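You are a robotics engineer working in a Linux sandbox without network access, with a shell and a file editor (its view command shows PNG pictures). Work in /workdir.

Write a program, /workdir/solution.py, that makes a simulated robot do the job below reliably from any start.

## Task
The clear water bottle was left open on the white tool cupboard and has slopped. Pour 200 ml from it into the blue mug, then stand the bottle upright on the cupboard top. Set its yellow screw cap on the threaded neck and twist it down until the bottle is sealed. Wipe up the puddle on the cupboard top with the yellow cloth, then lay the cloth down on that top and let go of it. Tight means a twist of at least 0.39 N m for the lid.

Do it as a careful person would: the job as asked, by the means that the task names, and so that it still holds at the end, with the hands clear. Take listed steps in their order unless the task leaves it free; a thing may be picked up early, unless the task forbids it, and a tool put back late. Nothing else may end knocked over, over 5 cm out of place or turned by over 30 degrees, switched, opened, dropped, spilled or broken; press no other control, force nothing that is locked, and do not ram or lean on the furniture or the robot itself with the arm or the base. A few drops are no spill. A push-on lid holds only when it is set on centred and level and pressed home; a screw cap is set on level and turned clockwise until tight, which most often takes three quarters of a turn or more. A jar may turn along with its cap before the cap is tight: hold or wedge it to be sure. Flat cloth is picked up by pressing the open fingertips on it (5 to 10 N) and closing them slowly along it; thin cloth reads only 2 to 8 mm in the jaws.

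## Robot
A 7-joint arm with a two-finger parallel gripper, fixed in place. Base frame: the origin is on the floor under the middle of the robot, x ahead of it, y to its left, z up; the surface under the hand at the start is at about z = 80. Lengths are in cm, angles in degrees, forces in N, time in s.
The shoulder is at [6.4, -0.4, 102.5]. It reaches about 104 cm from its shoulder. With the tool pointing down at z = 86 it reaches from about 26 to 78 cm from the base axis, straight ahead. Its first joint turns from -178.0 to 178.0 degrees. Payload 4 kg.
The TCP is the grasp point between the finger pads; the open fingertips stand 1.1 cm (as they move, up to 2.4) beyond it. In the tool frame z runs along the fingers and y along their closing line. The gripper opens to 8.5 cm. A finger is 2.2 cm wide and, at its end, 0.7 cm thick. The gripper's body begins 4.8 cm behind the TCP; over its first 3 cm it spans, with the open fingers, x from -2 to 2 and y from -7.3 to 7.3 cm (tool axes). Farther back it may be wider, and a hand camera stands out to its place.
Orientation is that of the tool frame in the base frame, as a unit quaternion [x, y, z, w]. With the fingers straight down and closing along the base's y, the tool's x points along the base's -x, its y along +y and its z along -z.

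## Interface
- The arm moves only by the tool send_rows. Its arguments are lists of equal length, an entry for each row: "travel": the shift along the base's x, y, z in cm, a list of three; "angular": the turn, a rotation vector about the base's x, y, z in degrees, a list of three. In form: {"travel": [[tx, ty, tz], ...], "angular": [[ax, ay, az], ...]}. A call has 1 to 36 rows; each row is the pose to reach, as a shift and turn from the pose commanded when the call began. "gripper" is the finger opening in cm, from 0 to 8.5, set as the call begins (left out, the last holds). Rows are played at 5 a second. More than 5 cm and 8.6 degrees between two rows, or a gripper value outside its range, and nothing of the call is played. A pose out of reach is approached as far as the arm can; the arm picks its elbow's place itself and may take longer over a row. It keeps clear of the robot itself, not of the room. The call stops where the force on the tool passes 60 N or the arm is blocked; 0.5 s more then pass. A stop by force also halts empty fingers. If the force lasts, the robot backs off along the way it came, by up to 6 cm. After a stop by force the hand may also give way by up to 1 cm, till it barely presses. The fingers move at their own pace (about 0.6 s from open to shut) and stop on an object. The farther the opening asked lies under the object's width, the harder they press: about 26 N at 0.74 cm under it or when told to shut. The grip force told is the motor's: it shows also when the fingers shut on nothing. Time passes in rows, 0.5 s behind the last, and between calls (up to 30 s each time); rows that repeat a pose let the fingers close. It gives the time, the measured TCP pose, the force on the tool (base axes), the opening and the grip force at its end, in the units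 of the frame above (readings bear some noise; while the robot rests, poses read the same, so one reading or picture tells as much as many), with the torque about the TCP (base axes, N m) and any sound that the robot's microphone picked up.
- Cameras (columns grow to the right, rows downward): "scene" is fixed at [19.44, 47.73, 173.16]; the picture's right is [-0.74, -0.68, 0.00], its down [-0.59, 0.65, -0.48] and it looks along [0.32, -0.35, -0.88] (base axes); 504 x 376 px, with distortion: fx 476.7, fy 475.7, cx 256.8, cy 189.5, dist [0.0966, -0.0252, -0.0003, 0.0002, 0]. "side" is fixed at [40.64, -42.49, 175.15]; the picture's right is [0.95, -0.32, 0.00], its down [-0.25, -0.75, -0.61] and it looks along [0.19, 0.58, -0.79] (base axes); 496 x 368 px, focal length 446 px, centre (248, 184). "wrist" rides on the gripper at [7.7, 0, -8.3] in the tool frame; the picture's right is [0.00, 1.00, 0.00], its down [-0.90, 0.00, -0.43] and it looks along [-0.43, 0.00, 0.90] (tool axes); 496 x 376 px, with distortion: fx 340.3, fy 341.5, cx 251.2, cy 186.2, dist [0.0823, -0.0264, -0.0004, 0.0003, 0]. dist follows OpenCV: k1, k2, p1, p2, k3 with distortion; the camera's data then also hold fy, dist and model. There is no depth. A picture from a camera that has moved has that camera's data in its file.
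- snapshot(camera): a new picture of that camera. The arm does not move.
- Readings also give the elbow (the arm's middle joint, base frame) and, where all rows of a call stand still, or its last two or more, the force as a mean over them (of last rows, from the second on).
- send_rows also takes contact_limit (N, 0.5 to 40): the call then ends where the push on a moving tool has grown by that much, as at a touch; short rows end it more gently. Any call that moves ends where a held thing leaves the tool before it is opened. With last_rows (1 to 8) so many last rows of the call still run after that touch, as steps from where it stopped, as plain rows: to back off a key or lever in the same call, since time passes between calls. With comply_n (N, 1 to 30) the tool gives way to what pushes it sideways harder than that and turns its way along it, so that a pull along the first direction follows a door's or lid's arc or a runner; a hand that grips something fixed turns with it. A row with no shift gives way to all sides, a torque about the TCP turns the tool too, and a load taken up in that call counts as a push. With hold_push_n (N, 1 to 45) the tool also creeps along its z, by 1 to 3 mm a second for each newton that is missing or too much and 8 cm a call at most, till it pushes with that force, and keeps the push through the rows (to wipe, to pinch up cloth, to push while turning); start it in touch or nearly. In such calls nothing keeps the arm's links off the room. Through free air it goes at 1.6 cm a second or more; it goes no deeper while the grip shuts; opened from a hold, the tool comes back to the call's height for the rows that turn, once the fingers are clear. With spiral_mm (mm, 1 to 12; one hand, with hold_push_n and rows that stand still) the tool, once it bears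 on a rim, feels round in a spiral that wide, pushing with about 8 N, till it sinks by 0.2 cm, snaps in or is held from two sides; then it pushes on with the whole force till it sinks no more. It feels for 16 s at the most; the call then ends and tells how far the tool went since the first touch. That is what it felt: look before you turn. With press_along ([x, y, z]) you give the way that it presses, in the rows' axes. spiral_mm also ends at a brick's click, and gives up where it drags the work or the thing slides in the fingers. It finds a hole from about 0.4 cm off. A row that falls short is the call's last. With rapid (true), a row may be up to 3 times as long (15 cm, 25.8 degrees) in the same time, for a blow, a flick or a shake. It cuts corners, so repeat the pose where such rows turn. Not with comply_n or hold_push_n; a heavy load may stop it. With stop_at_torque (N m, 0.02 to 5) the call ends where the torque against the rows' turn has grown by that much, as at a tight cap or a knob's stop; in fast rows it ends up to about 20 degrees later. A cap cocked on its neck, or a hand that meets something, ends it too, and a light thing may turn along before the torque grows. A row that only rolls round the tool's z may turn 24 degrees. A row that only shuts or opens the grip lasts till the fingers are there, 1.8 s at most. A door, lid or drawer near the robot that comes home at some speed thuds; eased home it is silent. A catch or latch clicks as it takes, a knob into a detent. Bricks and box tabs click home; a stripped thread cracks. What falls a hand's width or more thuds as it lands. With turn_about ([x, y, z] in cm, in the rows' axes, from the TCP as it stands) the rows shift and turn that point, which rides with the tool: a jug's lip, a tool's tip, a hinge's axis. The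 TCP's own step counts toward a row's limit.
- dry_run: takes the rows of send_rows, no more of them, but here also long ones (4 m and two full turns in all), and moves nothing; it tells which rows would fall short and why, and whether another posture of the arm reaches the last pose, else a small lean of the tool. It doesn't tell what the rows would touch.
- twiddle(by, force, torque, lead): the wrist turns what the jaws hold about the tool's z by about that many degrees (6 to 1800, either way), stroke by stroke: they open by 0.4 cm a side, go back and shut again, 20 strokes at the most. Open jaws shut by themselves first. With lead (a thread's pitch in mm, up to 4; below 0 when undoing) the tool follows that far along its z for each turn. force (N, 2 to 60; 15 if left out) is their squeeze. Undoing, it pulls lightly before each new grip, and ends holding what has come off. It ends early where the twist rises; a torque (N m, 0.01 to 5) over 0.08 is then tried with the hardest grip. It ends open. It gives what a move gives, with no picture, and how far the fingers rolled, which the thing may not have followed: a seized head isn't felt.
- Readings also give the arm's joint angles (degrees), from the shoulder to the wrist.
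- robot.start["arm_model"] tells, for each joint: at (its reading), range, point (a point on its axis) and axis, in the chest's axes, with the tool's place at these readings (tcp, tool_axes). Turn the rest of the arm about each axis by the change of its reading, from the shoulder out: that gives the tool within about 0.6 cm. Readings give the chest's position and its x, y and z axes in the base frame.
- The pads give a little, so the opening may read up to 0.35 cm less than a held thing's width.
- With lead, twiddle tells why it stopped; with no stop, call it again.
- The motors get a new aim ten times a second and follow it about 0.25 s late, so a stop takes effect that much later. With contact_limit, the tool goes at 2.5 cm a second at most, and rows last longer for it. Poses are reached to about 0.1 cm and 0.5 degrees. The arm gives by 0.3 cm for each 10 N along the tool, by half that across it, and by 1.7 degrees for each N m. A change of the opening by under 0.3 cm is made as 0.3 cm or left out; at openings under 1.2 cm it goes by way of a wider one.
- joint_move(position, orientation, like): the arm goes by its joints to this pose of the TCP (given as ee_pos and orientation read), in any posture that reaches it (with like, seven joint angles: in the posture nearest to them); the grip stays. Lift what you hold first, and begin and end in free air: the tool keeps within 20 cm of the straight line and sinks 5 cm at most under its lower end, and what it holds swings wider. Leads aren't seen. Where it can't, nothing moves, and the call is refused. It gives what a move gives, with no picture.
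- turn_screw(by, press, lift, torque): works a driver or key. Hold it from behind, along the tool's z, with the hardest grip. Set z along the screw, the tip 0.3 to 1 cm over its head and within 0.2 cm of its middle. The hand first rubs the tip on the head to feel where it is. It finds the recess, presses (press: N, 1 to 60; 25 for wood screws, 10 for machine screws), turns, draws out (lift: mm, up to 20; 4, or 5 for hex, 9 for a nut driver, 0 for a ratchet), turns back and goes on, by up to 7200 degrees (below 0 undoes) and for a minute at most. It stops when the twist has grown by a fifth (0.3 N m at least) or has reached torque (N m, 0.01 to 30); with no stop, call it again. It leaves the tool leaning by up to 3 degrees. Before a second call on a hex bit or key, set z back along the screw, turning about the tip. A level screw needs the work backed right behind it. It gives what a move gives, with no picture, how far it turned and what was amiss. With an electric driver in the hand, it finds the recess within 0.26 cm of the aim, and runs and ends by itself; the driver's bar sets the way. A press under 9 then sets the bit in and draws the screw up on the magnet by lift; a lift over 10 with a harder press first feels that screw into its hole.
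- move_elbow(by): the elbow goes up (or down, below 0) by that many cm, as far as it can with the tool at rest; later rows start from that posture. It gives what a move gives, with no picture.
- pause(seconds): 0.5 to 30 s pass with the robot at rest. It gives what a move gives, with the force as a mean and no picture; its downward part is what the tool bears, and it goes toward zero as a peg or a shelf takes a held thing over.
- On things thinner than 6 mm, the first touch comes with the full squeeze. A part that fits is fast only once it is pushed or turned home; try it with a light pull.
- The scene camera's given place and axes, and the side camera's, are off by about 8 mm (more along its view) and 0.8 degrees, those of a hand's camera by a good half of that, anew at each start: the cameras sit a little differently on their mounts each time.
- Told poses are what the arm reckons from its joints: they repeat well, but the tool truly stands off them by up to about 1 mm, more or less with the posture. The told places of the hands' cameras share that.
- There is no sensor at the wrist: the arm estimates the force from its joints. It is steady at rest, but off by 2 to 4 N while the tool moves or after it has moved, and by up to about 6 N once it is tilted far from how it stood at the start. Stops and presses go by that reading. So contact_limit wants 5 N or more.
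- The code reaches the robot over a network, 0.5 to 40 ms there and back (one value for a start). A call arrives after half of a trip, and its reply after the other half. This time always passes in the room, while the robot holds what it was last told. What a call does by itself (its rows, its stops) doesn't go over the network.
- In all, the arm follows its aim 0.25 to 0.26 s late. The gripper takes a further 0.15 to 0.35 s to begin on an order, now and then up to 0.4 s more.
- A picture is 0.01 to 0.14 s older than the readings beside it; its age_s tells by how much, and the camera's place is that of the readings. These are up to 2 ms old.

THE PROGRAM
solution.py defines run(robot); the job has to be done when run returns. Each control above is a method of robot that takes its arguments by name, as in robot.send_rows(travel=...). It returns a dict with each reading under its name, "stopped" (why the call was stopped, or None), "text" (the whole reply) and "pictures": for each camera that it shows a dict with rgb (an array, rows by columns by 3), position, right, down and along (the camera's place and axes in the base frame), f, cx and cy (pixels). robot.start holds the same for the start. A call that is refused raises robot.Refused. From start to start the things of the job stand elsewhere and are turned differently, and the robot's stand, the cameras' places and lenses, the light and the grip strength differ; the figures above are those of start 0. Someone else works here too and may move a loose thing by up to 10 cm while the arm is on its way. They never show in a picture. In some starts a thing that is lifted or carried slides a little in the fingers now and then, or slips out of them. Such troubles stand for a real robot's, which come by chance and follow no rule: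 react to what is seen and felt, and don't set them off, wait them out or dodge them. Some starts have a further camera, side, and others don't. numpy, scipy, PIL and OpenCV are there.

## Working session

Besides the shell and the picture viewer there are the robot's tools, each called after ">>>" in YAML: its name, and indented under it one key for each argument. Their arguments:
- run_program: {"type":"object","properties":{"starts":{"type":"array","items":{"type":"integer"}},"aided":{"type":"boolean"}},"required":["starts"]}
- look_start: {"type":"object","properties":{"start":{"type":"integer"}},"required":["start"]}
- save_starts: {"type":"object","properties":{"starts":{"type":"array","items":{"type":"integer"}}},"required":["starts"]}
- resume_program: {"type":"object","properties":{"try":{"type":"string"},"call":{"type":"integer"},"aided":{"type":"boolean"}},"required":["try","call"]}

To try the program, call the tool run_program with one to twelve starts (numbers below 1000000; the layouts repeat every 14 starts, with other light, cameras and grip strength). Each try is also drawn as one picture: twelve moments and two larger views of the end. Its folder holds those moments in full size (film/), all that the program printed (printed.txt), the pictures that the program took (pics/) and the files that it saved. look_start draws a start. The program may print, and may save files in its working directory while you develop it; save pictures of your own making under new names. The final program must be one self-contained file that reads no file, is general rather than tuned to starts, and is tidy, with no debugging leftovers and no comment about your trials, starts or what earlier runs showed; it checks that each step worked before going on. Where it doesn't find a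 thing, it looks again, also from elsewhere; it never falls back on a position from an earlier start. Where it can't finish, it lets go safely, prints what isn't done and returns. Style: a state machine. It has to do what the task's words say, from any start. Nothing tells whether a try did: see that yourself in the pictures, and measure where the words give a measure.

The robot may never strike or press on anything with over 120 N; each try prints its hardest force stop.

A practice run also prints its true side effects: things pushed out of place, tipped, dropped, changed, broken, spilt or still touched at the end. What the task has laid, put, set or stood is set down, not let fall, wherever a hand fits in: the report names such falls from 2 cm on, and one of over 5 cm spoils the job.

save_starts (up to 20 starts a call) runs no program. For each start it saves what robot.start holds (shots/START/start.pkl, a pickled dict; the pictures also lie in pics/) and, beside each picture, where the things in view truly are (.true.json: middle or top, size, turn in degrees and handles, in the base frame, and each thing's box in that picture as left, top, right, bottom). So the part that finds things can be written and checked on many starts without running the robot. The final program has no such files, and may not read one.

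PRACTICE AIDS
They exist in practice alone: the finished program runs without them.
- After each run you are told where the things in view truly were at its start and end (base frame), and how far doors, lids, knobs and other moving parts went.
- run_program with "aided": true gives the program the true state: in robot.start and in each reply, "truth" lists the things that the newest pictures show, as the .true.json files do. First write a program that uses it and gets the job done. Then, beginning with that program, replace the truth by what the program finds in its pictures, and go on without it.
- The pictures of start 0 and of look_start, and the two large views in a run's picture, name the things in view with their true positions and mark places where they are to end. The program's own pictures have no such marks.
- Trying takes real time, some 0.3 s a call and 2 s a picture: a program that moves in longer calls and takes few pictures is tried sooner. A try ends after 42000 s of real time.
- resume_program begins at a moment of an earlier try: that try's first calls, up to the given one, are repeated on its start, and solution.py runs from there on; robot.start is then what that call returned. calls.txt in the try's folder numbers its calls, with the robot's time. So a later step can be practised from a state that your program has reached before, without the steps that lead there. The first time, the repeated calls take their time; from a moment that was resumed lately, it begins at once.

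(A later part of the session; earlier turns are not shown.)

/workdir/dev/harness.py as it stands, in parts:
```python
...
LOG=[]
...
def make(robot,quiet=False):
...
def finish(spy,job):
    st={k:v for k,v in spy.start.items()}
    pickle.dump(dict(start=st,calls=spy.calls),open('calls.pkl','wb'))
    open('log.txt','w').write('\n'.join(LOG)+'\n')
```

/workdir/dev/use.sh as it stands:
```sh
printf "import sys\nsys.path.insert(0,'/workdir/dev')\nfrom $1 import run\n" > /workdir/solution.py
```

View /workdir/runs/074_start3010/film.png

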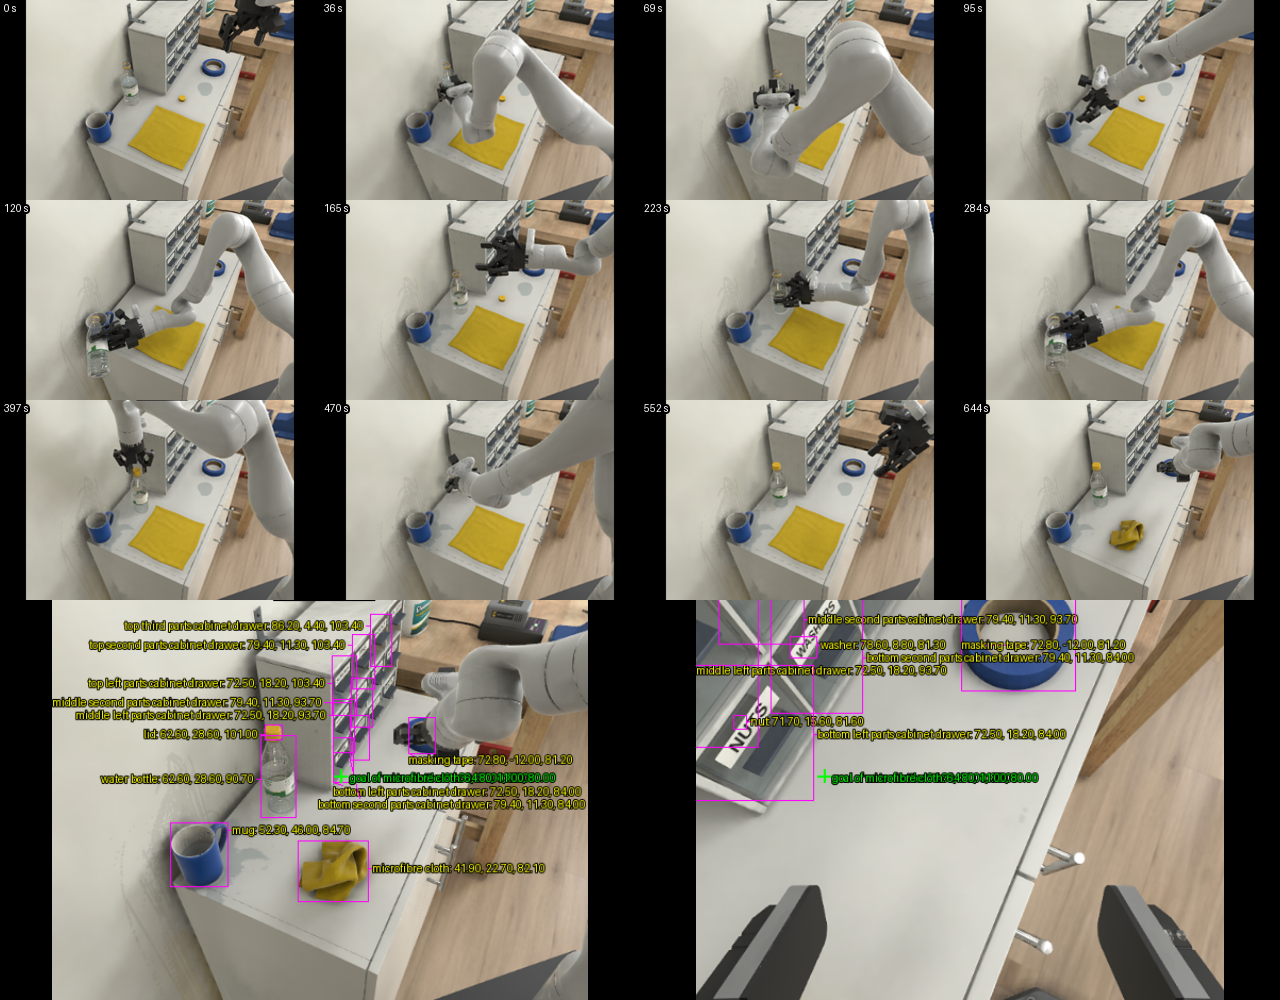

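View /workdir/runs/074_start3014/film.png

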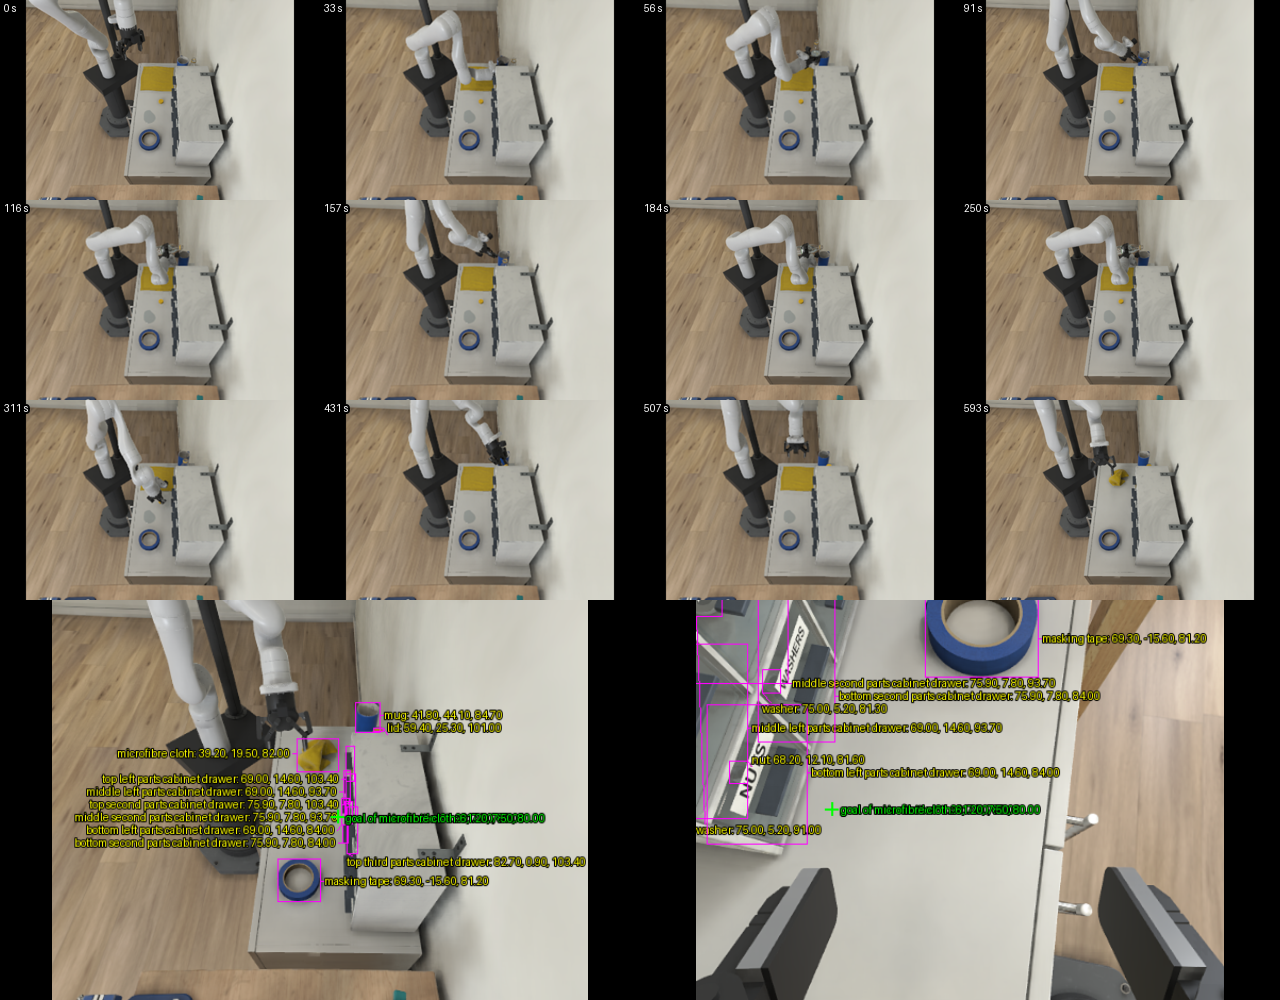

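```bash
cd /workdir && cat src/p3_eyes.py
```

```text
from p2_vision import *


class Eyes:
    """Takes pictures and keeps the room up to date. The sightings of things that
    stand still also tell how the hand camera really sits on its mount."""

    def __init__(self, robot, arm, room):
        self.robot, self.arm, self.room = robot, arm, room
        self.shapes = dict(SHAPES)
        self.fixed = {name: View(picture) for name, picture in robot.start["pictures"].items() if name != "wrist"}
        self.known_blue = dict.fromkeys(self.fixed, False)
        self.learn_blue()
        self.error = np.zeros(6)  # shift and turn of the hand camera, in its own axes
        self.views = []
        self.tracks = []  # one for each stay of a thing at one place
        self.current = {}  # name -> its present track
        first = self._hand_view(robot.start["pictures"]["wrist"])
        self.mount = Pose(arm.pose.to_local(first.told.p), arm.pose.R.T @ first.told.R)

    def _hand_view(self, picture):
        view = View(picture)
        view.camera = self._corrected(view.told, self.error)
        view.hide_fingers(self.arm.pose, self.arm.width)
        self.views.append(view)
        return view

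    @staticmethod
    def _corrected(told, error):
        return Pose(told.to_base(error[:3]), told.R @ Rotation.from_rotvec(error[3:], degrees=True).as_matrix())

    def pose_for(self, target, heading, pitch, distance, roll=0.0):
        """Tool pose from which the camera sees a target a little above the picture's middle."""
        along = direction(heading, pitch)
        x, y, z = pointing(heading, pitch + 6).T
        axes = rotation(along, roll) @ np.column_stack([y, -x, z]) @ self.mount.R.T
        return Pose(target - distance * along - axes @ self.mount.p, axes)

    def snap(self):
        return self._hand_view(self.robot.snapshot(camera="wrist")["pictures"]["wrist"])

    def look(self, skip=()):
        """Takes a picture with the hand camera and notes the things in it."""
        view = self.snap()
        self.note(view, skip)
        return view

    def note(self, view, skip=()):
        """Enters what a picture shows; a thing that is off its old line of sight has been moved."""
        for name, foot in self._round_things(view, skip).items():
            shape, track = self.shapes[name], self.current.get(name)
            anchor = at_height(foot, (shape.low + shape.high) / 2)
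            ray = anchor - view.camera.p
            leeway = 0.4 + np.linalg.norm(ray) / 50
            if not track or np.linalg.norm(np.cross(track["anchor"] - anchor, unit(ray))) > leeway:
                track = self.current[name] = dict(anchor=anchor, sightings=[])
                self.tracks.append(track)
            track["sightings"].append((view.told, unit(ray @ view.camera.R)))
            view.found[name] = foot
        self._adjust()
        if "mug" in view.found:
            self._note_handle(view)
        if "cap" in view.found:
            self.room.cap_lies_open = cap_lies_open(view, CLOTH_HEIGHT * self.room.on_cloth(view.found["cap"]))
        self._note_cloth(view)
        self._note_puddle(view)

    def forget(self, name):
        """Drops what is known of a thing's place."""
        for table in (self.current, self.room.places, self.room.outlines):
            table.pop(name, None)

    def is_sure_of(self, name):
        """Whether two pictures have shown a round thing at the same place."""
        return name in self.current and len(self.current[name]["sightings"]) > 1

    def _round_things(self, view, skip):
        """The round things that show: each is tried where it was, and on the patches of its colour."""
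        guesses = [(name, foot) for name, foot in self.room.places.items() if name in self.shapes]
        for name, shape in self.shapes.items():
            for outline in blobs(getattr(view, shape.colour) * view.clear > 0.4, 25)[:8]:
                guess = view.on_level((outline.min(0) + outline.max(0)) / 2, (shape.low + shape.high) / 2)[0]
                width = np.ptp(outline, axis=0).max() * view.camera.to_local(guess)[2] / view.lens[0, 0]
                strayed = self.is_sure_of(name) and apart(guess, self.room.places[name]) > 15
                if 0.6 < width / (2 * shape.radius) < 2.2 and self.room.on_top(guess, -4.0) and not strayed:
                    guesses.append((name, guess))
        matches = [(*self._match(view, name, guess), name) for name, guess in guesses if name not in skip]
        things, taken = {}, np.zeros_like(view.clear)
        for fit, foot, name in sorted(matches, key=lambda match: -match[0]):
            shape = self.shapes[name]
            if fit > shape.least and name not in things:
                body = view.paint(cylinder(foot, shape.radius, shape.high, shape.low)) * getattr(view, shape.colour)
                if (body * taken).sum() < 0.5 * body.sum():
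                    things[name], taken = foot, np.maximum(taken, body > 0)
        return things

    def _match(self, view, name, guess):
        if name == "cap" and self.room.on_cloth(guess):
            return match_cap_on_cloth(view, guess)
        tellings = [1.0]
        if name == "bottle":
            tellings.append(1 - cv2.dilate(view.paint(self.room.outlines["cloth"]), np.ones((9, 9))))
        return max((match_shape(view, self.shapes[name], guess, each) for each in tellings), key=itemgetter(0))

    def _adjust(self):
        """Fits the camera's mounting error and the things' places to all sightings."""
        if not self.tracks:
            return
        index, told, rays = zip(*[(i, told, ray) for i, track in enumerate(self.tracks)
                                  for told, ray in track["sightings"]])
        eyes, axes = np.array([pose.p for pose in told]), np.array([pose.R for pose in told])
        anchors = np.array([track["anchor"] for track in self.tracks])

        def misses(guess):
            anchors[:, :2] = guess[6:].reshape(-1, 2)
            offsets = np.einsum("nij,ni->nj", axes, anchors[list(index)] - eyes) - guess[:3]
            offsets = offsets @ Rotation.from_rotvec(guess[3:6], degrees=True).as_matrix()
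            noise = 0.04 + 0.0015 * offsets[:, 2:]
            return np.concatenate([(np.cross(offsets, rays) / noise).ravel(), guess[:3] / 0.4, guess[3:6] / 0.4])

        fit = least_squares(misses, np.concatenate([self.error, anchors[:, :2].ravel()]), loss="soft_l1", f_scale=2)
        self.error = fit.x[:6]
        for track, place in zip(self.tracks, fit.x[6:].reshape(-1, 2)):
            track["anchor"][:2] = place
        for view in self.views:
            view.camera = self._corrected(view.told, self.error)
        self.room.places.update({name: at_height(track["anchor"], 0) for name, track in self.current.items()})

    def _note_handle(self, view):
        """Votes for the heading of the mug's handle: blue beside the mug's own outline."""
        foot = self.room.places["mug"]
        body = view.paint(cylinder(foot, MUG_RADIUS + 0.4, MUG_HEIGHT))
        headings = np.arange(0, 360, 10)
        bow = [(5.0, 8.0), (6.2, 7.6), (7.1, 6.4), (7.2, 5.0), (6.5, 3.6), (5.2, 2.7)]
        points = np.array([[at_height(foot + out * direction(heading), h) for out, h in bow] for heading in headings])
        votes = np.nansum(view.sample((view.blue - 0.5) * (1 - body), points), axis=1)
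        track = self.current["mug"]
        track["votes"] = track.get("votes", 0) + votes + (np.roll(votes, 1) + np.roll(votes, -1)) / 2
        self.room.handle = headings[track["votes"].argmax()]

    def _note_cloth(self, view):
        """Takes the cloth's outline from a picture that shows all of it."""
        outlines = blobs(view.yellow * view.clear > 0.5, 1500)
        if outlines:
            inner = cv2.erode(view.clear, np.ones((5, 5)), borderValue=0)
            outline = view.on_level(cv2.approxPolyDP(outlines[0], 1.5, True)[:, 0], 0.4)
            if (len(outline) > 2 and area_of(outline) > 50 and self.room.on_top(middle_of(outline))
                    and inner[outlines[0][:, 1], outlines[0][:, 0]].mean() > 0.93):
                self.room.outlines["cloth"] = outline
                view.found["cloth"] = middle_of(outline)

    def _note_puddle(self, view):
        """Keeps the largest wet patch seen, as a picture may show only a part of it."""
        patches = wet_patches(view, self.room)
        if patches:
            self.room.outlines["puddle"] = max(patches[0], self.room.outlines.get("puddle", patches[0]), key=area_of)
            view.found["puddle"] = middle_of(patches[0])

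    def guess_cupboard(self):
        """Places the cupboard roughly, starting from the cloth on it; False if no picture shows the cloth."""
        views = [*self.fixed.values(), *self.views]
        outlines = [view.on_level(outline, 0.4) for view in views for outline in blobs(view.yellow > 0.5, 400)[:1]]
        outlines = [outline for outline in outlines if 100 < area_of(outline) < 900]
        if not outlines:
            return False
        self.room.outlines["cloth"] = max(outlines, key=area_of)
        self.room.frame = frame_at(search_furniture(views, middle_of(self.room.outlines["cloth"])))
        return True

    def fit_cupboard(self):
        """Places the cupboard closely, from the hand camera's pictures; gives how well it fits."""
        stages = [(4.0, 1.0, 4.0), (2.0, 0.5, 2.5), (0.9, 0.3, 1.5), (0.7, 0.12, 1.0), (0.7, 0.04, 1.0)]
        place, fit = refine_furniture(self.views, np.array([*self.room.frame.p[:2], self.room.ahead - 90]), stages)
        self.room.frame = frame_at(place)
        return fit

    def renew_fixed(self):
        """Takes new pictures with the fixed cameras."""
        self.fixed = {name: View(self.robot.snapshot(camera=name)["pictures"][name]) for name in self.fixed}

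    def learn_blue(self):
        """Notes where the fixed cameras' pictures show blue while the mug's place is known."""
        for name, view in self.fixed.items():
            self.known_blue[name] |= cv2.dilate(view.blue, np.ones((5, 5))) > 0.25

    def mug_has_moved(self):
        """Whether a fixed camera now shows blue near the mug where there was none before."""
        self.renew_fixed()
        mug, shares = self.room.places["mug"], []
        for name, view in self.fixed.items():
            new = (view.blue > 0.6) * ~self.known_blue[name] * view.paint(cylinder(mug, 15.0, MUG_HEIGHT))
            shares.append(new.sum() / max(view.paint(cylinder(mug, MUG_RADIUS, MUG_HEIGHT)).sum(), 100))
        return max(shares, default=0.0) > 0.04

    def cloth_has_moved(self):
        """Whether the hand camera, from close above, now sees bare top where the cloth's inner part was."""
        view, middle = self.snap(), self.room.place_of("cloth")
        inner = circle(at_height(middle, 0.4), 0.6 * abs(self.room.gap_to("cloth", middle)))
        return np.mean(view.sample(view.yellow, inner[None]) < 0.3) > 0.15

    def height_of_grip(self, axes, before):
        """How high on the bottle the fingers are, given its axes (x up, z away from the hand) and the last height.

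        The neck ring is just out of the picture until the bottle slides down; None if it does not show.
        """
        view, heights = self.snap(), before + np.arange(-1, 3.2, 0.05)

        def yellow(up, sideways):
            points = [[(RING_HEIGHT + up - height, y, -RING_RADIUS) for y in sideways] for height in heights]
            return np.nan_to_num(view.sample(view.yellow, Pose(self.arm.pose.p, axes).to_base(points))).mean(1)

        middle = np.linspace(-0.5, 0.5, 5)
        scores = yellow(0.08, middle) - yellow(-0.12, middle) - yellow(0.15, (-2.3, -2.1, 2.1, 2.3))
        return np.average(heights, weights=scores > 0.6) if scores.max() > 0.6 else None


# ------------------------------------------------------------------- pouring

def bottle_volume(level, tilt=0.0):
    """Water (ml) under a level, taken from the middle of the foot, in a bottle tilted so far."""
    height, slice_ = np.linspace(BORE_HEIGHTS[0], BOTTLE_HEIGHT, 210, retstep=True)
    radius, tilt = np.interp(height, BORE_HEIGHTS, BORE_RADII), np.radians(max(tilt, 1.0))
    cut = np.clip((np.asarray(level)[..., None] - height * np.cos(tilt)) / np.sin(tilt) / radius, -1, 1)
    return (radius ** 2 * (np.pi - np.arccos(cut) + cut * np.sqrt(1 - cut * cut))).sum(-1) * slice_


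class Flow:
    """Reckons how much has run out of the bottle.

    It follows many guesses of the first fill and of the true tilt through a model of
    the flow over the lip, and weighs them by how the bottle gets lighter. The force
    reading is steady only while the arm rests, so each rest has an offset of its own.
    """
    CLING = 0.47  # cm that the water stands over the lip before it runs
    WEIR = 49.5  # ml a second with the water 1 cm higher still
    LAG = 0.25  # seconds, of the arm behind its rows
    ROW = 0.2  # seconds
    ON, BACK = 4.0, 5.0  # degrees a row

    def __init__(self, fill, doubt):
        heads, tilts = np.linspace(0, 8, 161), np.arange(121)
        lips = BOTTLE_HEIGHT * np.cos(np.radians(tilts)) - LIP_RADIUS * np.sin(np.radians(tilts)) + self.CLING
        # ml a second, by tilt and content
        self.table = np.array([np.interp(np.arange(520), bottle_volume(lip + heads, tilt), self.WEIR * heads ** 1.5)
                               for tilt, lip in zip(tilts, lips)])
        self.safe_tilt = tilts[self.table[:, int(fill + 2.5 * doubt)] == 0].max() - 3.0  # nothing flows yet
        fills, skews = np.array(list(product(np.linspace(-3, 3, 91), np.linspace(-3, 3, 13)))).T
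        self.prior = fills ** 2 + skews ** 2
        self.first, self.skews = np.maximum(fill + doubt * fills, 0), 0.3 * skews
        self.left = self.first.copy()
        self.time, self.tilt, self.rests = 0.0, 0.0, []

    @property
    def weights(self):
        """How likely each guess is; a stray weighing counts for little."""
        misfit = self.prior + sum(5 * np.log1p(((rest - np.median(rest, axis=0)) / 2.6) ** 2).sum(0)
                                  for rest in self.rests if rest)
        weights = np.exp((misfit.min() - misfit) / 2)
        return weights / weights.sum()

    @property
    def poured(self):
        return self.weights @ (self.first - self.left)

    def renewed(self, excess):
        """A fresh reckoning of what is left, given how much more than reckoned has arrived in the mug."""
        self.prior = self.prior + ((self.first - self.left - self.poured - excess) / 2.5) ** 2
        left = self.weights @ self.left
        return Flow(left, np.sqrt(self.weights @ (self.left - left) ** 2 + 3.0 ** 2))

    def _drain(self, left, seconds, tilt_at):
        """What is left after that time, with the tilt given for each moment of it."""
        count = int(seconds / 0.05) + 1
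        for moment in (np.arange(count) + 0.5) * seconds / count:
            cells = np.broadcast_arrays(tilt_at(moment), left)
            left = left - seconds / count * map_coordinates(self.table, cells, order=1, mode="nearest")
        return left

    def turned(self, rows, tilt, time):
        """Notes a call that turned the bottle to this tilt over its last rows, and ended then."""
        end = time - self.time - 0.5 + self.LAG
        self.left = self._drain(self.left, time - self.time, lambda moment: self.skews + np.interp(
            moment, [end - rows * self.ROW, end], [self.tilt, tilt]))
        self.time, self.tilt = time, tilt
        self.rests.append([])

    def weighed(self, upward_force, tilt, time):
        """Notes the mean force over a short rest that ended then. It is of no use if the arm still crept."""
        middle = self._drain(self.left, time - 0.5 - self.time, lambda _: tilt + self.skews)
        if abs(tilt - self.tilt) < 0.3:
            self.rests[-1].append(upward_force / 0.00981 + middle)
        self.left, self.time, self.tilt = self._drain(middle, 0.5, lambda _: tilt + self.skews), time, tilt

    def outcomes(self, further, waits, caution=0.0):
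        """Totals poured if the bottle is turned on by these angles, kept there so long and turned back."""
        further, waits = np.broadcast_arrays(np.atleast_1d(further), waits)
        guesses = np.searchsorted(np.cumsum(self.weights), np.linspace(0.02, 0.98, 25))[:, None]
        turning = np.ceil(further / self.ON) * self.ROW
        start, back = self.tilt + self.skews[guesses], self.LAG + turning + waits

        def tilt_at(moment):
            return (start + further * np.clip((moment - self.LAG) / np.maximum(turning, 1e-6), 0, 1)
                    - np.maximum(moment - back, 0) * self.BACK / self.ROW)

        more = self.left[guesses] - self._drain(self.left[guesses], back.max() + 1.0, tilt_at)
        return self.poured + more.mean(0) + caution * more.std(0)
```

```bash
cd /workdir && sed -n 36,400p src/p2_vision.py
```

```text
        if not cloth.any():
            return self.yellow
        hue = cv2.GaussianBlur(np.log(self.rgb[..., 0] / self.rgb[..., 1]), (0, 0), 1.5)
        unlike = np.clip(np.abs(hue - np.median(hue[cloth])) / 0.011 - 1, 0, 1) * self.yellow
        return np.where(cloth, cv2.morphologyEx(unlike, cv2.MORPH_OPEN, np.ones((9, 9))), self.yellow)

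    def project(self, points):
        """Pixels of points in the base frame; far outside for what is beside or behind the camera."""
        x, y, z = np.moveaxis(self.camera.to_local(points), -1, 0)
        outside = np.hypot(x, y) > 1.3 * z
        x, y = x / np.maximum(z, 1e-6), y / np.maximum(z, 1e-6)
        k1, k2, p1, p2, k3 = self.distortion
        r2 = np.minimum(x * x + y * y, 2.0)
        gain = 1 + r2 * (k1 + r2 * (k2 + r2 * k3))
        column = x * gain + 2 * p1 * x * y + p2 * (r2 + 2 * x * x)
        row = y * gain + 2 * p2 * x * y + p1 * (r2 + 2 * y * y)
        pixels = np.stack([column, row], -1) * np.diag(self.lens)[:2] + self.lens[:2, 2]
        return np.where(outside[..., None], np.clip(pixels * 3, -3000, 3000) - (z <= 0)[..., None] * 9000, pixels)

    def slopes(self, pixels):
        """Rays through pixels in the camera's axes, each with z = 1."""
        flat = cv2.undistortPoints(np.array(pixels, float).reshape(-1, 1, 2), self.lens, self.distortion)[:, 0]
        return np.column_stack([flat, np.ones(len(flat))])

    def on_level(self, pixels, height):
        """Where the rays through pixels meet a level above the cupboard top."""
        rays = self.slopes(pixels) @ self.camera.R.T
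        return self.camera.p + rays * ((TOP + height - self.camera.p[2]) / rays[:, 2:])

    def sample(self, image, points):
        """An image's values at a table of points, NaN where they do not show."""
        pixels = self.project(points).astype(np.float32)
        return cv2.remap(np.where(self.clear > 0, image, np.float32(np.nan)), pixels[..., 0], pixels[..., 1],
                         cv2.INTER_LINEAR, borderValue=np.nan)

    def paint(self, points):
        """Mask of the convex body with these corners."""
        mask = np.zeros(self.clear.shape, np.uint8)
        hull = cv2.convexHull(np.round(self.project(points) * 16).astype(np.int32))
        return cv2.fillConvexPoly(mask, hull, 255, cv2.LINE_AA, 4).astype(np.float32) / 255

    def hide_fingers(self, tool, opening):
        half, tip = opening / 2, fingertip(opening)
        for side in (-1, 1):
            corners = [(x * wide, side * (half + y), z) for x in (-1, 1)
                       for wide, z, out in ((1.5, tip + 0.3, 1.2), (1.7, -1.5, 2.4), (2.2, -3.0, 2.8))
                       for y in (-0.35, out)]
            self.clear[self.paint(tool.to_base(corners)) > 0] = 0


# Round things: colour, radius, heights of the coloured part's foot and top, radius of the
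# opening on top, and the least fit at which the thing counts as seen.
Shape = namedtuple("Shape", "colour radius low high mouth least")
SHAPES = dict(
    cap=Shape("amber", CAP_RADIUS - 0.03, 0.0, CAP_HEIGHT - 0.05, 0.0, 0.45),
    bottle=Shape("pale_yellow", RING_RADIUS, RING_HEIGHT, RING_HEIGHT + 0.45, 1.3, 0.25),
    mug=Shape("blue", MUG_RADIUS, 0.2, MUG_HEIGHT, 3.6, 0.22),
    tape=Shape("blue", TAPE_RADIUS, 0.0, TAPE_HEIGHT, 4.1, 0.55))
CAPPED = Shape("yellow", CAP_RADIUS - 0.03, RING_HEIGHT, CAP_SEAT + CAP_HEIGHT - 0.05, 0.0, 0.45)


def match_shape(view, shape, foot, telling=1.0):
    """Slides a round thing's outline over its colour; gives how well it fits and where its foot is.

    Only the telling part of the picture counts, as yellow does not show against the cloth."""
    middle = (shape.low + shape.high) / 2
    colour = getattr(view, shape.colour) * view.clear * telling
    for reach in (0.8, 0.25, 0.1):
        anchor = view.project(at_height(foot, middle))
        size = view.lens[0, 0] * shape.radius / np.linalg.norm(at_height(foot, middle) - view.camera.p)
        ends = cylinder(foot, shape.radius, shape.high, shape.low)
        body = view.paint(ends)
        if not 3 < size < 150 or body.sum() < 20:
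            return 0.0, foot
        coloured = body * (1 - view.paint(circle(at_height(foot, shape.high), shape.mouth)) * (shape.mouth > 0))
        width = 2 * int(max(2, size / 4)) + 1
        around = cv2.dilate(body, cv2.getStructuringElement(cv2.MORPH_ELLIPSE, (width, width))) - coloured
        x, y, w, h = cv2.boundingRect(np.uint8(coloured + around > 0))
        pad = int(max(3, reach * size))
        window = np.pad(colour, pad)[y:y + h + 2 * pad, x:x + w + 2 * pad]
        fits = cv2.matchTemplate(cv2.GaussianBlur(window, (0, 0), 1.2),
                                 (coloured - around)[y:y + h, x:x + w], cv2.TM_CCORR)
        foot = at_height(view.on_level(anchor + peak(fits) - pad, middle)[0], 0)
    pixels = view.project(ends)
    whole = (pixels > 1).all() and (pixels < np.array(colour.shape[::-1]) - 2).all()
    if not whole or np.average(view.clear, weights=coloured) < 0.93 or (telling * body).sum() < 0.6 * body.sum():
        return 0.0, foot
    inside, outside = ((colour * part).sum() / max((telling * part).sum(), 1.0) for part in (coloured, around))
    return inside - 1.5 * outside, foot


def peak(scores):
    """Column and row of the highest score, to a fraction of a cell."""
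    row, column = np.array(np.unravel_index(scores[1:-1, 1:-1].argmax(), np.subtract(scores.shape, 2))) + 1
    lines = scores[row, column - 1:column + 2], scores[row - 1:row + 2, column]
    return np.array([column, row]) + [np.clip((c - a) / max(4 * b - 2 * a - 2 * c, 1e-6), -1, 1) for a, b, c in lines]


def refine(scores, guess, steps, reach=4):
    """The best of ever finer grids round a guess, and its score."""
    grid = np.array(list(product(range(-reach, reach + 1), repeat=len(guess))), float)
    for step in steps:
        guesses = guess + grid * step
        found = scores(guesses)
        guess = guesses[found.argmax()]
    return guess, found.max()


def blobs(mask, least):
    """Outlines of a mask's patches of at least so many pixels, the largest first."""
    outlines, _ = cv2.findContours(np.uint8(mask), cv2.RETR_EXTERNAL, cv2.CHAIN_APPROX_NONE)
    sized = [(cv2.contourArea(cv2.convexHull(outline)), outline[:, 0]) for outline in outlines]
    return [outline for area, outline in sorted(sized, key=lambda pair: -pair[0]) if area >= least]


def furniture_marks(gap):
    """Pairs of points on the furniture, so far apart, of which the first looks darker than the second."""
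    left, right, front, high = CABINET_LEFT, CABINET_RIGHT, CABINET_FRONT, CABINET_HEIGHT
    pairs = []

    def add(start, end, count, dark, bright):
        pairs.extend((point + dark, point + bright) for point in np.linspace(start, end, count))

    half = gap / 2
    for side in (-1, 1):
        add((side * HALF_WIDTH, -17, 0), (side * HALF_WIDTH, 10, 0), 7, (side * half, 0, 0), (-side * half, 0, 0))
    add((-37, HALF_DEPTH, 0), (left - 2, HALF_DEPTH, 0), 16, (0, min(half, 1), 0), (0, -half, 0))
    drawers = (right - left - 1.3) / 4, (high - 0.5) / 3
    if gap > 1.5:
        add((-37, -HALF_DEPTH - 2, 0), (37, -HALF_DEPTH - 2, 0), 16, (0, -half, 0), (0, half, 0))
        add((left + 2, front, 0), (right - 2, front, 0), 12, (0, 0, 3.5), (0, -gap, 0))
        add((left + 2, front, high), (right - 2, front, high), 12, (0, 0, -4.5), (0, gap, 0))
        for u, out in ((left, -1), (right, 1)):
            add((u, front, 4), (u, front, high - 5), 8, (-3 * out, 0, 0), (half * out, 0, 0))
        for column, row in product(range(4), range(3)):
            u, h = left + 0.65 + (column + 0.5) * drawers[0], row * drawers[1]
            add((u, front, h), (u, front, h), 1, (0, -0.8, 5.3), (0, 0, 7.6))
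        return np.array(pairs)
    for side in (-1, 1):
        add((-37, -HALF_DEPTH - 0.15, 0), (37, -HALF_DEPTH - 0.15, 0), 24, (0, 0, 0), (0, side * gap, 0))
        for column, row in product(range(5), range(3)):
            u, h = left + 0.65 + column * drawers[0], row * drawers[1]
            if 0 <= column + side / 2 <= 4:
                add((u, front, h + 1.8), (u, front, h + 4.2), 2, (side * gap, 0, 0), (0, 0, 0))
        for column, row in product(range(4), range(4)):
            u, h = left + 0.65 + (column + 0.5) * drawers[0], 0.25 + row * drawers[1]
            if 0 <= row + side / 2 <= 3:
                add((u - 3.6, front, h), (u + 3.6, front, h), 2, (0, 0, side * gap), (0, 0, 0))
    return np.array(pairs)


def frame_at(place):
    """The cupboard's frame for a place given as (x, y, heading)."""
    return Pose(at_height(place, 0), rotation(UP, place[2]))


def furniture_scores(views, marks, blur, places):
    """How well the furniture's marks show for each of its places (x, y, heading)."""
    total = np.zeros(len(places))
    for view in views:
        light = cv2.GaussianBlur(view.light, (0, 0), blur)
        for index in np.array_split(np.arange(len(places)), len(places) // 1500 + 1):
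            points = marks.reshape(-1, 3) @ rotation(UP, places[index, 2]).transpose(0, 2, 1)
            points += np.column_stack([places[index, :2], np.full(len(index), TOP)])[:, None]
            seen = view.sample(light, points)
            total[index] += np.nansum(np.tanh((seen[:, 1::2] - seen[:, ::2]) / 0.25), axis=1)
    return total / len(marks)


def refine_furniture(views, place, stages):
    """Narrows the furniture's place down in stages of (gap of the marks, step, blur); gives it with its score."""
    for gap, step, blur in stages:
        scores = partial(furniture_scores, views, furniture_marks(gap), blur)
        place, score = refine(scores, place, [step * np.array([1, 1, 1.6])], 3)
    return place, score


def search_furniture(views, cloth):
    """The furniture's place, given a point on its top and that its front faces the robot."""
    u, v, heading = np.array(list(product(np.arange(-34, 35, 2.0), np.arange(-14, 15, 2.0), range(0, 360, 4)))).T
    turns = rotation(UP, heading)
    middles = cloth - u[:, None] * turns[:, :, 0] - v[:, None] * turns[:, :, 1]
    facing = (middles[:, :2] * turns[:, :2, 1]).sum(1) > HALF_DEPTH + 10
    places = np.column_stack([middles[:, :2], heading])[facing]
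    scores = furniture_scores(views, furniture_marks(4.0), 3.0, places)
    refined = [refine_furniture(views, places[i], [(2.0, 0.6, 1.5)]) for i in np.argsort(-scores)[:12]]
    return max(refined, key=itemgetter(1))[0]


def round_edge(view, image, contrast, radius, middles, mask=None):
    """How clearly an image falls off outwards across a level circle, for each middle that it may have."""
    inner, outer = (middles[:, None] + circle(np.zeros(3), radius + beyond, 72) for beyond in (-0.09, 0.09))
    steps = np.tanh((view.sample(image, inner) - view.sample(image, outer)) / contrast)
    if mask is not None:
        steps *= view.sample(mask, outer)
    return np.nansum(steps, axis=1) / steps.shape[1]


def match_cap_on_cloth(view, foot):
    """On the cloth the cap is found by the edge of its bright top, or of its dark hollow; gives fit and foot."""
    def scores(places):
        tops = np.column_stack([places, np.full(len(places), TOP + CLOTH_HEIGHT + CAP_HEIGHT)])
        return np.maximum(round_edge(view, view.light, 0.08, CAP_RADIUS - 0.07, tops),
                          round_edge(view, -view.light, 0.15, CAP_BORE, tops))

    place, fit = refine(scores, foot[:2], (0.15, 0.04), 7)
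    return fit, at_height(place, 0)


def cap_lies_open(view, raised):
    """Whether the cap, so far above the top, lies open side up: then its middle is darker than its rim."""
    top = at_height(view.found["cap"], raised + CAP_HEIGHT)
    rim, *hollow = view.sample(view.light, np.array([circle(top, radius) for radius in (1.42, 1.1, 0.8, 0.5)]))
    return np.nanmedian(rim) - np.nanmean(hollow) > 0.2


def water_in_mug(view):
    """What the mug holds (ml), by the depth of the water's edge under the rim; None if no edge shows."""
    whiteness = cv2.GaussianBlur(np.log(view.rgb[..., 0] / view.rgb[..., 2]), (0, 0), 0.7)

    def rim_at(offsets):
        return at_height(view.found["mug"], MUG_HEIGHT) + offsets @ view.camera.R.T

    offset, _ = refine(lambda offsets: round_edge(view, whiteness, 0.4, MUG_RADIUS - 0.1, rim_at(offsets)),
                       np.zeros(3), np.outer([1, 0.35, 0.12], [0.12, 0.12, 0.4]), 5)
    rim, depths = rim_at(offset), np.arange(0.6, MUG_HEIGHT - MUG_FLOOR, 0.02)
    scores = round_edge(view, cv2.GaussianBlur(view.tint, (0, 0), 1.2), 0.08, MUG_BORE, rim - np.outer(depths, UP),
                        view.paint(circle(rim, MUG_BORE + 0.1)))
    if scores.max() < 0.07:
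        return None
    weights = np.maximum(scores - 0.7 * scores.max(), 0) * (np.abs(depths - depths[scores.argmax()]) < 0.4)
    return np.pi * MUG_BORE ** 2 * (MUG_HEIGHT - MUG_FLOOR - np.average(depths, weights=weights))


def has_crisp_edge(view, outline):
    """Whether the light steps up across most of an outline on the top; a shadow fades out instead."""
    across = np.cross(np.roll(outline, -2, axis=0) - np.roll(outline, 2, axis=0), UP)
    across *= np.sign(((outline - middle_of(outline)) * across).sum())
    across /= np.maximum(np.linalg.norm(across, axis=1, keepdims=True), 1e-6)
    outer, inner = view.sample(cv2.GaussianBlur(view.light, (0, 0), 0.8),
                               np.stack([outline + 0.6 * across, outline - 0.3 * across]))
    return np.mean(outer - inner > 0.05) > 0.65


def wet_patches(view, room, cell=0.25):
    """Outlines of the crisp patches on the top that are darker and bluer than the paint round them."""
    u, v = np.meshgrid(np.arange(1.5 - HALF_WIDTH, HALF_WIDTH - 1.5, cell),
                       np.arange(0.7 - HALF_DEPTH, HALF_DEPTH - 2, cell))
    points = room.frame.to_base(np.stack([u, v, 0 * u], -1))
    cabinet = list(product((CABINET_LEFT - 1, CABINET_RIGHT + 1), (CABINET_FRONT - 2, WALL), (0, CABINET_HEIGHT)))
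    hidden = view.paint(room.frame.to_base(cabinet)) + cv2.dilate(view.yellow + view.blue, np.ones((7, 7)))
    for _, foot, radius, height in room.cylinders():
        hidden += view.paint(cylinder(foot, radius + 0.6, height))
    bare = view.sample(hidden, points) < 0.1
    if bare.sum() * cell ** 2 < 100:
        return []
    wet = bare
    for image, least in ((-view.light, 0.04), (view.tint, 0.02)):
        values = view.sample(cv2.GaussianBlur(image, (0, 0), 1.5), points)
        values = np.where(bare, values - np.median(values[bare]), 0) / least
        paint = cv2.medianBlur(np.uint8(np.clip(128 + 10 * values, 0, 255)), int(9 / cell) * 2 + 1)
        wet = wet & (values - (paint - 128.0) / 10 > 1)
    wet = cv2.morphologyEx(np.uint8(wet), cv2.MORPH_OPEN, np.ones((4, 4)))
    patches = [points[outline[:, 1], outline[:, 0]] for outline in blobs(wet, 1.5 / cell ** 2)]
    return [patch for patch in patches if has_crisp_edge(view, patch)]
```

```bash
cd /workdir && sed -n 1,150p src/p4_job.py; cat dev/pics.py; ls dev
```

```text
from p3_eyes import *


# ------------------------------------------------------------------ planning

CARRY_HEIGHT = 1.8  # of the bottle's foot
CAP_OPENING = 5.0
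LEANS = 0, 10, 20, 30, 38  # of the tool from straight down, for more reach
HAND_CAMERA = 7.7, 0.0, -8.3  # in the tool frame
PAST_CAP = 2.2  # what lies so far aside shows just beside a cap in the fingers
QUARTER_TURN = 40.0, 130.0  # the tool's pitch at its start and at its end
PAD_CORNERS = -0.75, 0.5  # tool x of the cap's middle in the first and in the second of them
CLOTH_OPENING = 6.5
WEDGE_TILT = 40.0
WEDGE_TWIST = 36.0

Stroke = namedtuple("Stroke", "heading lean span")
Wedge = namedtuple("Wedge", "grip stood tilting away slide nook")


def bottle_balls(tool, foot, heights=(3, 7, 11, 13, 17, 20.5)):
    """Balls round the upright bottle, in the frame of the tool that holds it."""
    return np.array([[*tool.to_local(foot + h * UP), np.interp(h, [13, 19], [BOTTLE_RADIUS, 1.6])] for h in heights])


def cap_grip(under, heading, lean, tip_height):
    """Tool pose with the pads on a cap, given the middle of the cap's underside."""
    axes = pointing(heading, 90 - lean)
    off_middle = 0.45 * np.sin(np.radians(lean)) * axes[:, 0]
    return Pose(under + tip_height * UP - fingertip(2 * CAP_RADIUS) * axes[:, 2] + off_middle, axes)


def corner_grip(middle, heading, pitch, across):
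    """Tool pose with the cap's middle just inside the pads' ends, so far across them."""
    axes = pointing(heading, pitch)
    return Pose(middle - axes @ [across, 0, fingertip(2 * CAP_RADIUS) - 0.35], axes)


def turning_over(spot, heading):
    """Three paths: a quarter turn that stands the cap on its edge, the open hand's way back, and a quarter turn
    that lays it down. The cap sits in that corner of the pads which is lowest when it lies flat."""
    pitches, flat, on_edge, lifted = np.linspace(*QUARTER_TURN, 13), CAP_HEIGHT / 2, CAP_RADIUS - 0.05, 2.8

    def quarter_turn(across, before, after):
        stages = [(before, pitches[0]), *((lifted, pitch) for pitch in pitches), (after, pitches[-1])]
        return [corner_grip(at_height(spot, height), heading, pitch, across) for height, pitch in stages]

    back = [corner_grip(at_height(spot, on_edge), heading, pitch, across)
            for pitch, across in zip(pitches[::-1], np.linspace(*PAD_CORNERS, len(pitches)))]
    return quarter_turn(PAD_CORNERS[0], flat, on_edge), back, quarter_turn(PAD_CORNERS[1], on_edge, flat + 0.2)


def sighting(foot, axes, aside=5.0):
    """Tool pose from which the hand camera sees the bottle's neck, so far aside from the fingers' line."""
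    return Pose(at_height(foot, RING_HEIGHT + 0.2) - axes @ [aside, 0, 8.8], axes)


def tips_at(point, height, heading, lean, opening=0.0):
    """Tool pose with the fingertips' lower edge that high over a point."""
    axes = pointing(heading, 90 - lean)
    return Pose(at_height(point, height + 1.1 * np.sin(np.radians(lean))) - fingertip(opening) * axes[:, 2], axes)


class Moves:
    """Chooses how each step is done, for the room as it is and the arm as it stands."""

    def __init__(self, arm, kinematics, room):
        self.arm, self.kinematics, self.room = arm, kinematics, room
        self.planner = Planner(kinematics, room)
        self.rate = self.planner.rate
        self.grip_pitch, self.grip_height = 0.0, GRASP_HEIGHT  # of the hand on the bottle

    def view(self, camera_pose, target, distance, turn, pitch, roll):
        """A place to look at a point from, turned about so far left of straight at the wall."""
        def plan(more_turn, more_pitch, farther):
            heading, reach = self.room.ahead + turn + more_turn, distance + farther
            if not self.room.in_sight(target - reach * direction(heading, pitch + more_pitch), target):
                return None
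            found = self.rate([camera_pose(target, heading, pitch + more_pitch, reach, roll)], 8.5,
                              penalty=abs(more_turn) / 90 + abs(more_pitch) / 30 + abs(farther) / 20)
            return found and found._replace(cost=found.cost + np.abs(found.joints - self.arm.joints).max() / 300)

        return best(plan(*option) for option in product(range(-60, 61, 15), (-16, -8, 0, 8, 16), (-6, 0, 6, 12)))

    # The bottle, held by its body

    def grasp(self):
        def plan(turn, pitch, opening):
            grasp = Pose(at_height(self.room.places["bottle"], GRASP_HEIGHT), pointing(self.room.ahead + turn, pitch))
            return self.rate(dense([grasp.backed(9).moved(11 * UP), grasp.backed(5.5), grasp]), opening, ("bottle",),
                             penalty=abs(turn + 15) / 300 + (pitch - 10) / 40 + (8.5 - opening) / 2,
                             detail=(pitch, opening))

        return best(plan(*option) for option in product(range(-88, 73, 8), (10, 18, 26), (8.5, 7.5)))

    def bottle_pose(self, foot, heading):
        """Tool pose with the upright bottle in the hand."""
        return Pose(foot + self.grip_height * UP, pointing(heading, self.grip_pitch))

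    def pour_pose(self, heading, side, tilt):
        """Tool pose with the bottle tilted to one side and its lip led over the mug."""
        towards = direction(heading + 90 * side)
        short = np.interp(tilt, [0, 55, 72], [11.5, 2.0, 0.8])
        height = np.interp(tilt, [0, 30, 60, 75, 82, 90, 100],
                           [BOTTLE_HEIGHT + CARRY_HEIGHT, 21.2, 15.7, 13.1, 12.1, 11.2, 10.6])
        for_camera = np.interp(tilt, [60, 85], [0, (self.grip_pitch - 10) / 14])  # it passes the mug's rim
        lip = at_height(self.room.places["mug"] - short * towards, height + for_camera)
        upright = self.bottle_pose(lip - BOTTLE_HEIGHT * UP - LIP_RADIUS * towards, heading)
        return upright.turned(np.cross(UP, towards), tilt, lip)

    def _with_bottle(self, path, skip=(), **options):
        load = bottle_balls(self.arm.pose, self.arm.pose.p - self.grip_height * UP)
        return self.rate(path, self.arm.width, skip, load, (self.arm.bend,), **options)

    def _carry(self, goal):
        """The way for the upright bottle to a pose: direct, or round by the open part of the top."""
        here = self.arm.pose
        ways = [[]] + [[Pose(self.room.point(u, v, here.height), axes)] for axes in (goal.R, here.R)
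                       for u, v in ((-20, 4), (-20, -3), (-30, -3), (-14, -10))]
        plans = []
        for way in ways:
            plans.append(self._with_bottle(dense([here, *way, goal]), penalty=0.2 * len(way), detail=[*way, goal]))
            if plans[0] and plans[0].cost < 0.4:
                break
        return best(plans)

    def pour(self):
        plans = []
        for turn, side in product(range(-80, 81, 10), (1, -1)):
            heading = self.room.ahead + turn
            tilting = [self.pour_pose(heading, side, tilt) for tilt in np.linspace(0, 98, 11)]
            over_handle = max(0.0, -direction(heading + 90 * side) @ direction(self.room.handle)) ** 6
            penalty = 0.3 * over_handle + abs(turn + 20) / 300
            hand = self.rate(tilting, self.arm.width, bends=(self.arm.bend,))
            tip = hand and self._with_bottle(tilting, ("mug",), penalty=penalty + hand.cost / 2)
            way = tip and self._carry(tilting[0])
            plans.append(way and way._replace(cost=way.cost + tip.cost, detail=(way.detail, heading, side)))
        return best(plans)

    def stand(self):
        """Where to stand the bottle: well off the cloth, near the corner, in easy reach and with room for the hand."""
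        room = self.room

        def drawback(spot):
            elbow_room = room.distance(at_height(spot, 25), ("top", *room.places))
            return (apart(spot, room.point(CABINET_LEFT - 12, WALL - 12)) / 30
                    + max(0, 4.5 - room.free_radius(spot)) / 2 + max(0, 6.5 - room.gap_to("cloth", spot)) / 5
                    + max(0, apart(spot, self.kinematics.shoulder) - 61) / 25 + max(0, 12 - elbow_room) / 5
                    + max(0, 15 - apart(spot, room.places["cap"])) / 4)

"""pics.py run name scale cols n n n : montage of the snapshots at these calls"""
import sys,cv2,numpy as np
from calls import load
d=load(sys.argv[1]); sc=float(sys.argv[3]); cols=int(sys.argv[4]); ims=[]
for n in map(int,sys.argv[5:]):
    c=d['calls'][n-1]; im=np.ascontiguousarray(np.asarray(c['pic']['rgb'])[...,::-1]); im=cv2.resize(im,(int(496*sc),int(376*sc)),interpolation=cv2.INTER_CUBIC)
    cv2.putText(im,str(n),(4,16),0,0.55,(0,0,255),2); ims.append(im)
while len(ims)%cols: ims.append(ims[0]*0)
cv2.imwrite('/workdir/view/%s.png'%sys.argv[2],np.vstack([np.hstack(ims[i:i+cols]) for i in range(0,len(ims),cols)]))
__pycache__
build.py
calls.py
corner.py
corner2.py
drop.json
ed.py
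exp1.py
exp10.py
exp11.py
exp12.py
exp13.py
exp14.py
exp15.py
exp16.py
exp2.py
exp3.py
exp4.py
exp5.py
exp6.py
exp7.py
exp8.py
exp9.py
exp_cal.py
exp_drop.py
exp_edge.py
exp_hook.py
exp_hop.py
exp_kcal.py
exp_leak.py
exp_pour.py
exp_rel.py
exp_rub.py
exp_slip.py
exp_tw.py
exp_twist.py
fur.py
harness.py
hybrid.py
k1.py
lay.py
lib.py
m1.py
mont.py
pics.py
pics2.py
rect.py
replay.py
sheet.py
stage1.py
stage_cap.py
t_bias.py
t_bias2.py
t_capcloth.py
t_capup.py
t_cc2.py
t_dbg.py
t_disc.py
t_false.py
t_fill.py
t_fill0.py
t_fits.py
t_fix.py
t_flow.py
t_flow2.py
t_flow3.py
t_flow4.py
t_flow5.py
t_flow6.py
t_flow7.py
t_flow8.py
t_foot.py
t_fur.py
t_give.py
t_marks.py
t_meter.py
t_meter2.py
t_mug.py
t_mug2.py
t_over.py
t_plan.py
t_pud.py
t_pud2.py
t_ring.py
t_ring2.py
t_ring3.py
t_setcap.py
t_setcap2.py
t_skew.py
t_slip.py
t_slip2.py
t_slip3.py
t_slip4.py
t_tilt2.py
t_tilts.py
t_top.py
t_twist.py
t_twist2.py
t_w2.py
t_wedge.py
t_x.py
t_x2.py
use.sh
variant.json
```

```bash
cd /workdir && cat > dev/stage_pour.py <<'EOF'
from harness import *
def run(robot):
    spy,job=make(robot)
    cm=job.check_mug
    def check_mug():
        cm(); return None
    job.check_mug=check_mug
    try: job.run()
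    finally:
        finish(spy,job); print('\n'.join(LOG))
EOF
sh dev/use.sh stage_pour; cat solution.py; sed -n 1,110p runs/074_start3014/calls.txt | awk '{printf "%s:%s:%s ", $1,$2,substr($4,1,4)}'
```

```text
import sys
sys.path.insert(0,'/workdir/dev')
from stage_pour import run
1:8.7:join 2:8.8:snap 3:11.4:join 4:11.4:snap 5:15.6:join 6:15.7:snap 7:21.6:join 8:21.7:snap 9:21.8:snap 10:21.9:snap 11:27.0:join 12:29.5:join 13:29.5:snap 14:31.2:send 15:32.9:send 16:34.9:send 17:35.8:send 18:35.9:snap 19:37.5:send 20:37.5:snap 21:39.4:send 22:39.5:snap 23:41.3:send 24:41.3:snap 25:42.9:send 26:42.9:snap 27:44.5:send 28:44.6:snap 29:49.2:send 30:49.2:snap 31:49.3:snap 32:49.4:snap 33:53.6:send 34:53.6:snap 35:55.8:send 36:55.8:snap 37:57.8:send 38:57.9:snap 39:59.7:send 40:59.7:snap 41:62.3:send 42:64.0:send 43:66.6:send 44:66.6:snap 45:68.4:join 46:70.1:join 47:70.2:snap 48:74.0:join 49:77.2:join 50:77.2:snap 51:79.7:join 52:79.7:snap 53:82.7:join 54:86.3:join 55:89.8:join 56:90.8:join 57:90.8:snap 58:91.1:snap 59:91.2:snap 60:92.4:join 61:95.1:join 62:96.6:join 63:96.6:snap 64:98.3:send 65:100.0:send 66:102.0:send 67:102.9:send 68:102.9:snap 69:104.5:send 70:104.6:snap 71:106.6:send 72:106.6:snap 73:108.4:send 74:108.5:snap 75:110.1:send 76:110.1:snap 77:111.7:send 78:111.8:snap 79:116.3:send 80:116.4:snap 81:116.5:snap 82:116.6:snap 83:120.8:send 84:120.8:snap 85:123.0:send 86:123.0:snap 87:125.0:send 88:125.1:snap 89:127.1:send 90:127.1:snap 91:129.7:send 92:131.5:send 93:133.8:send 94:133.8:snap 95:135.5:join 96:137.1:join 97:137.2:snap 98:142.0:join 99:144.3:join 100:144.3:snap 101:146.9:join 102:146.9:snap 103:150.0:join 104:153.5:join 105:157.1:join 106:158.1:join 107:158.1:snap 108:158.3:snap 109:158.4:snap 110:159.7:join 
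```

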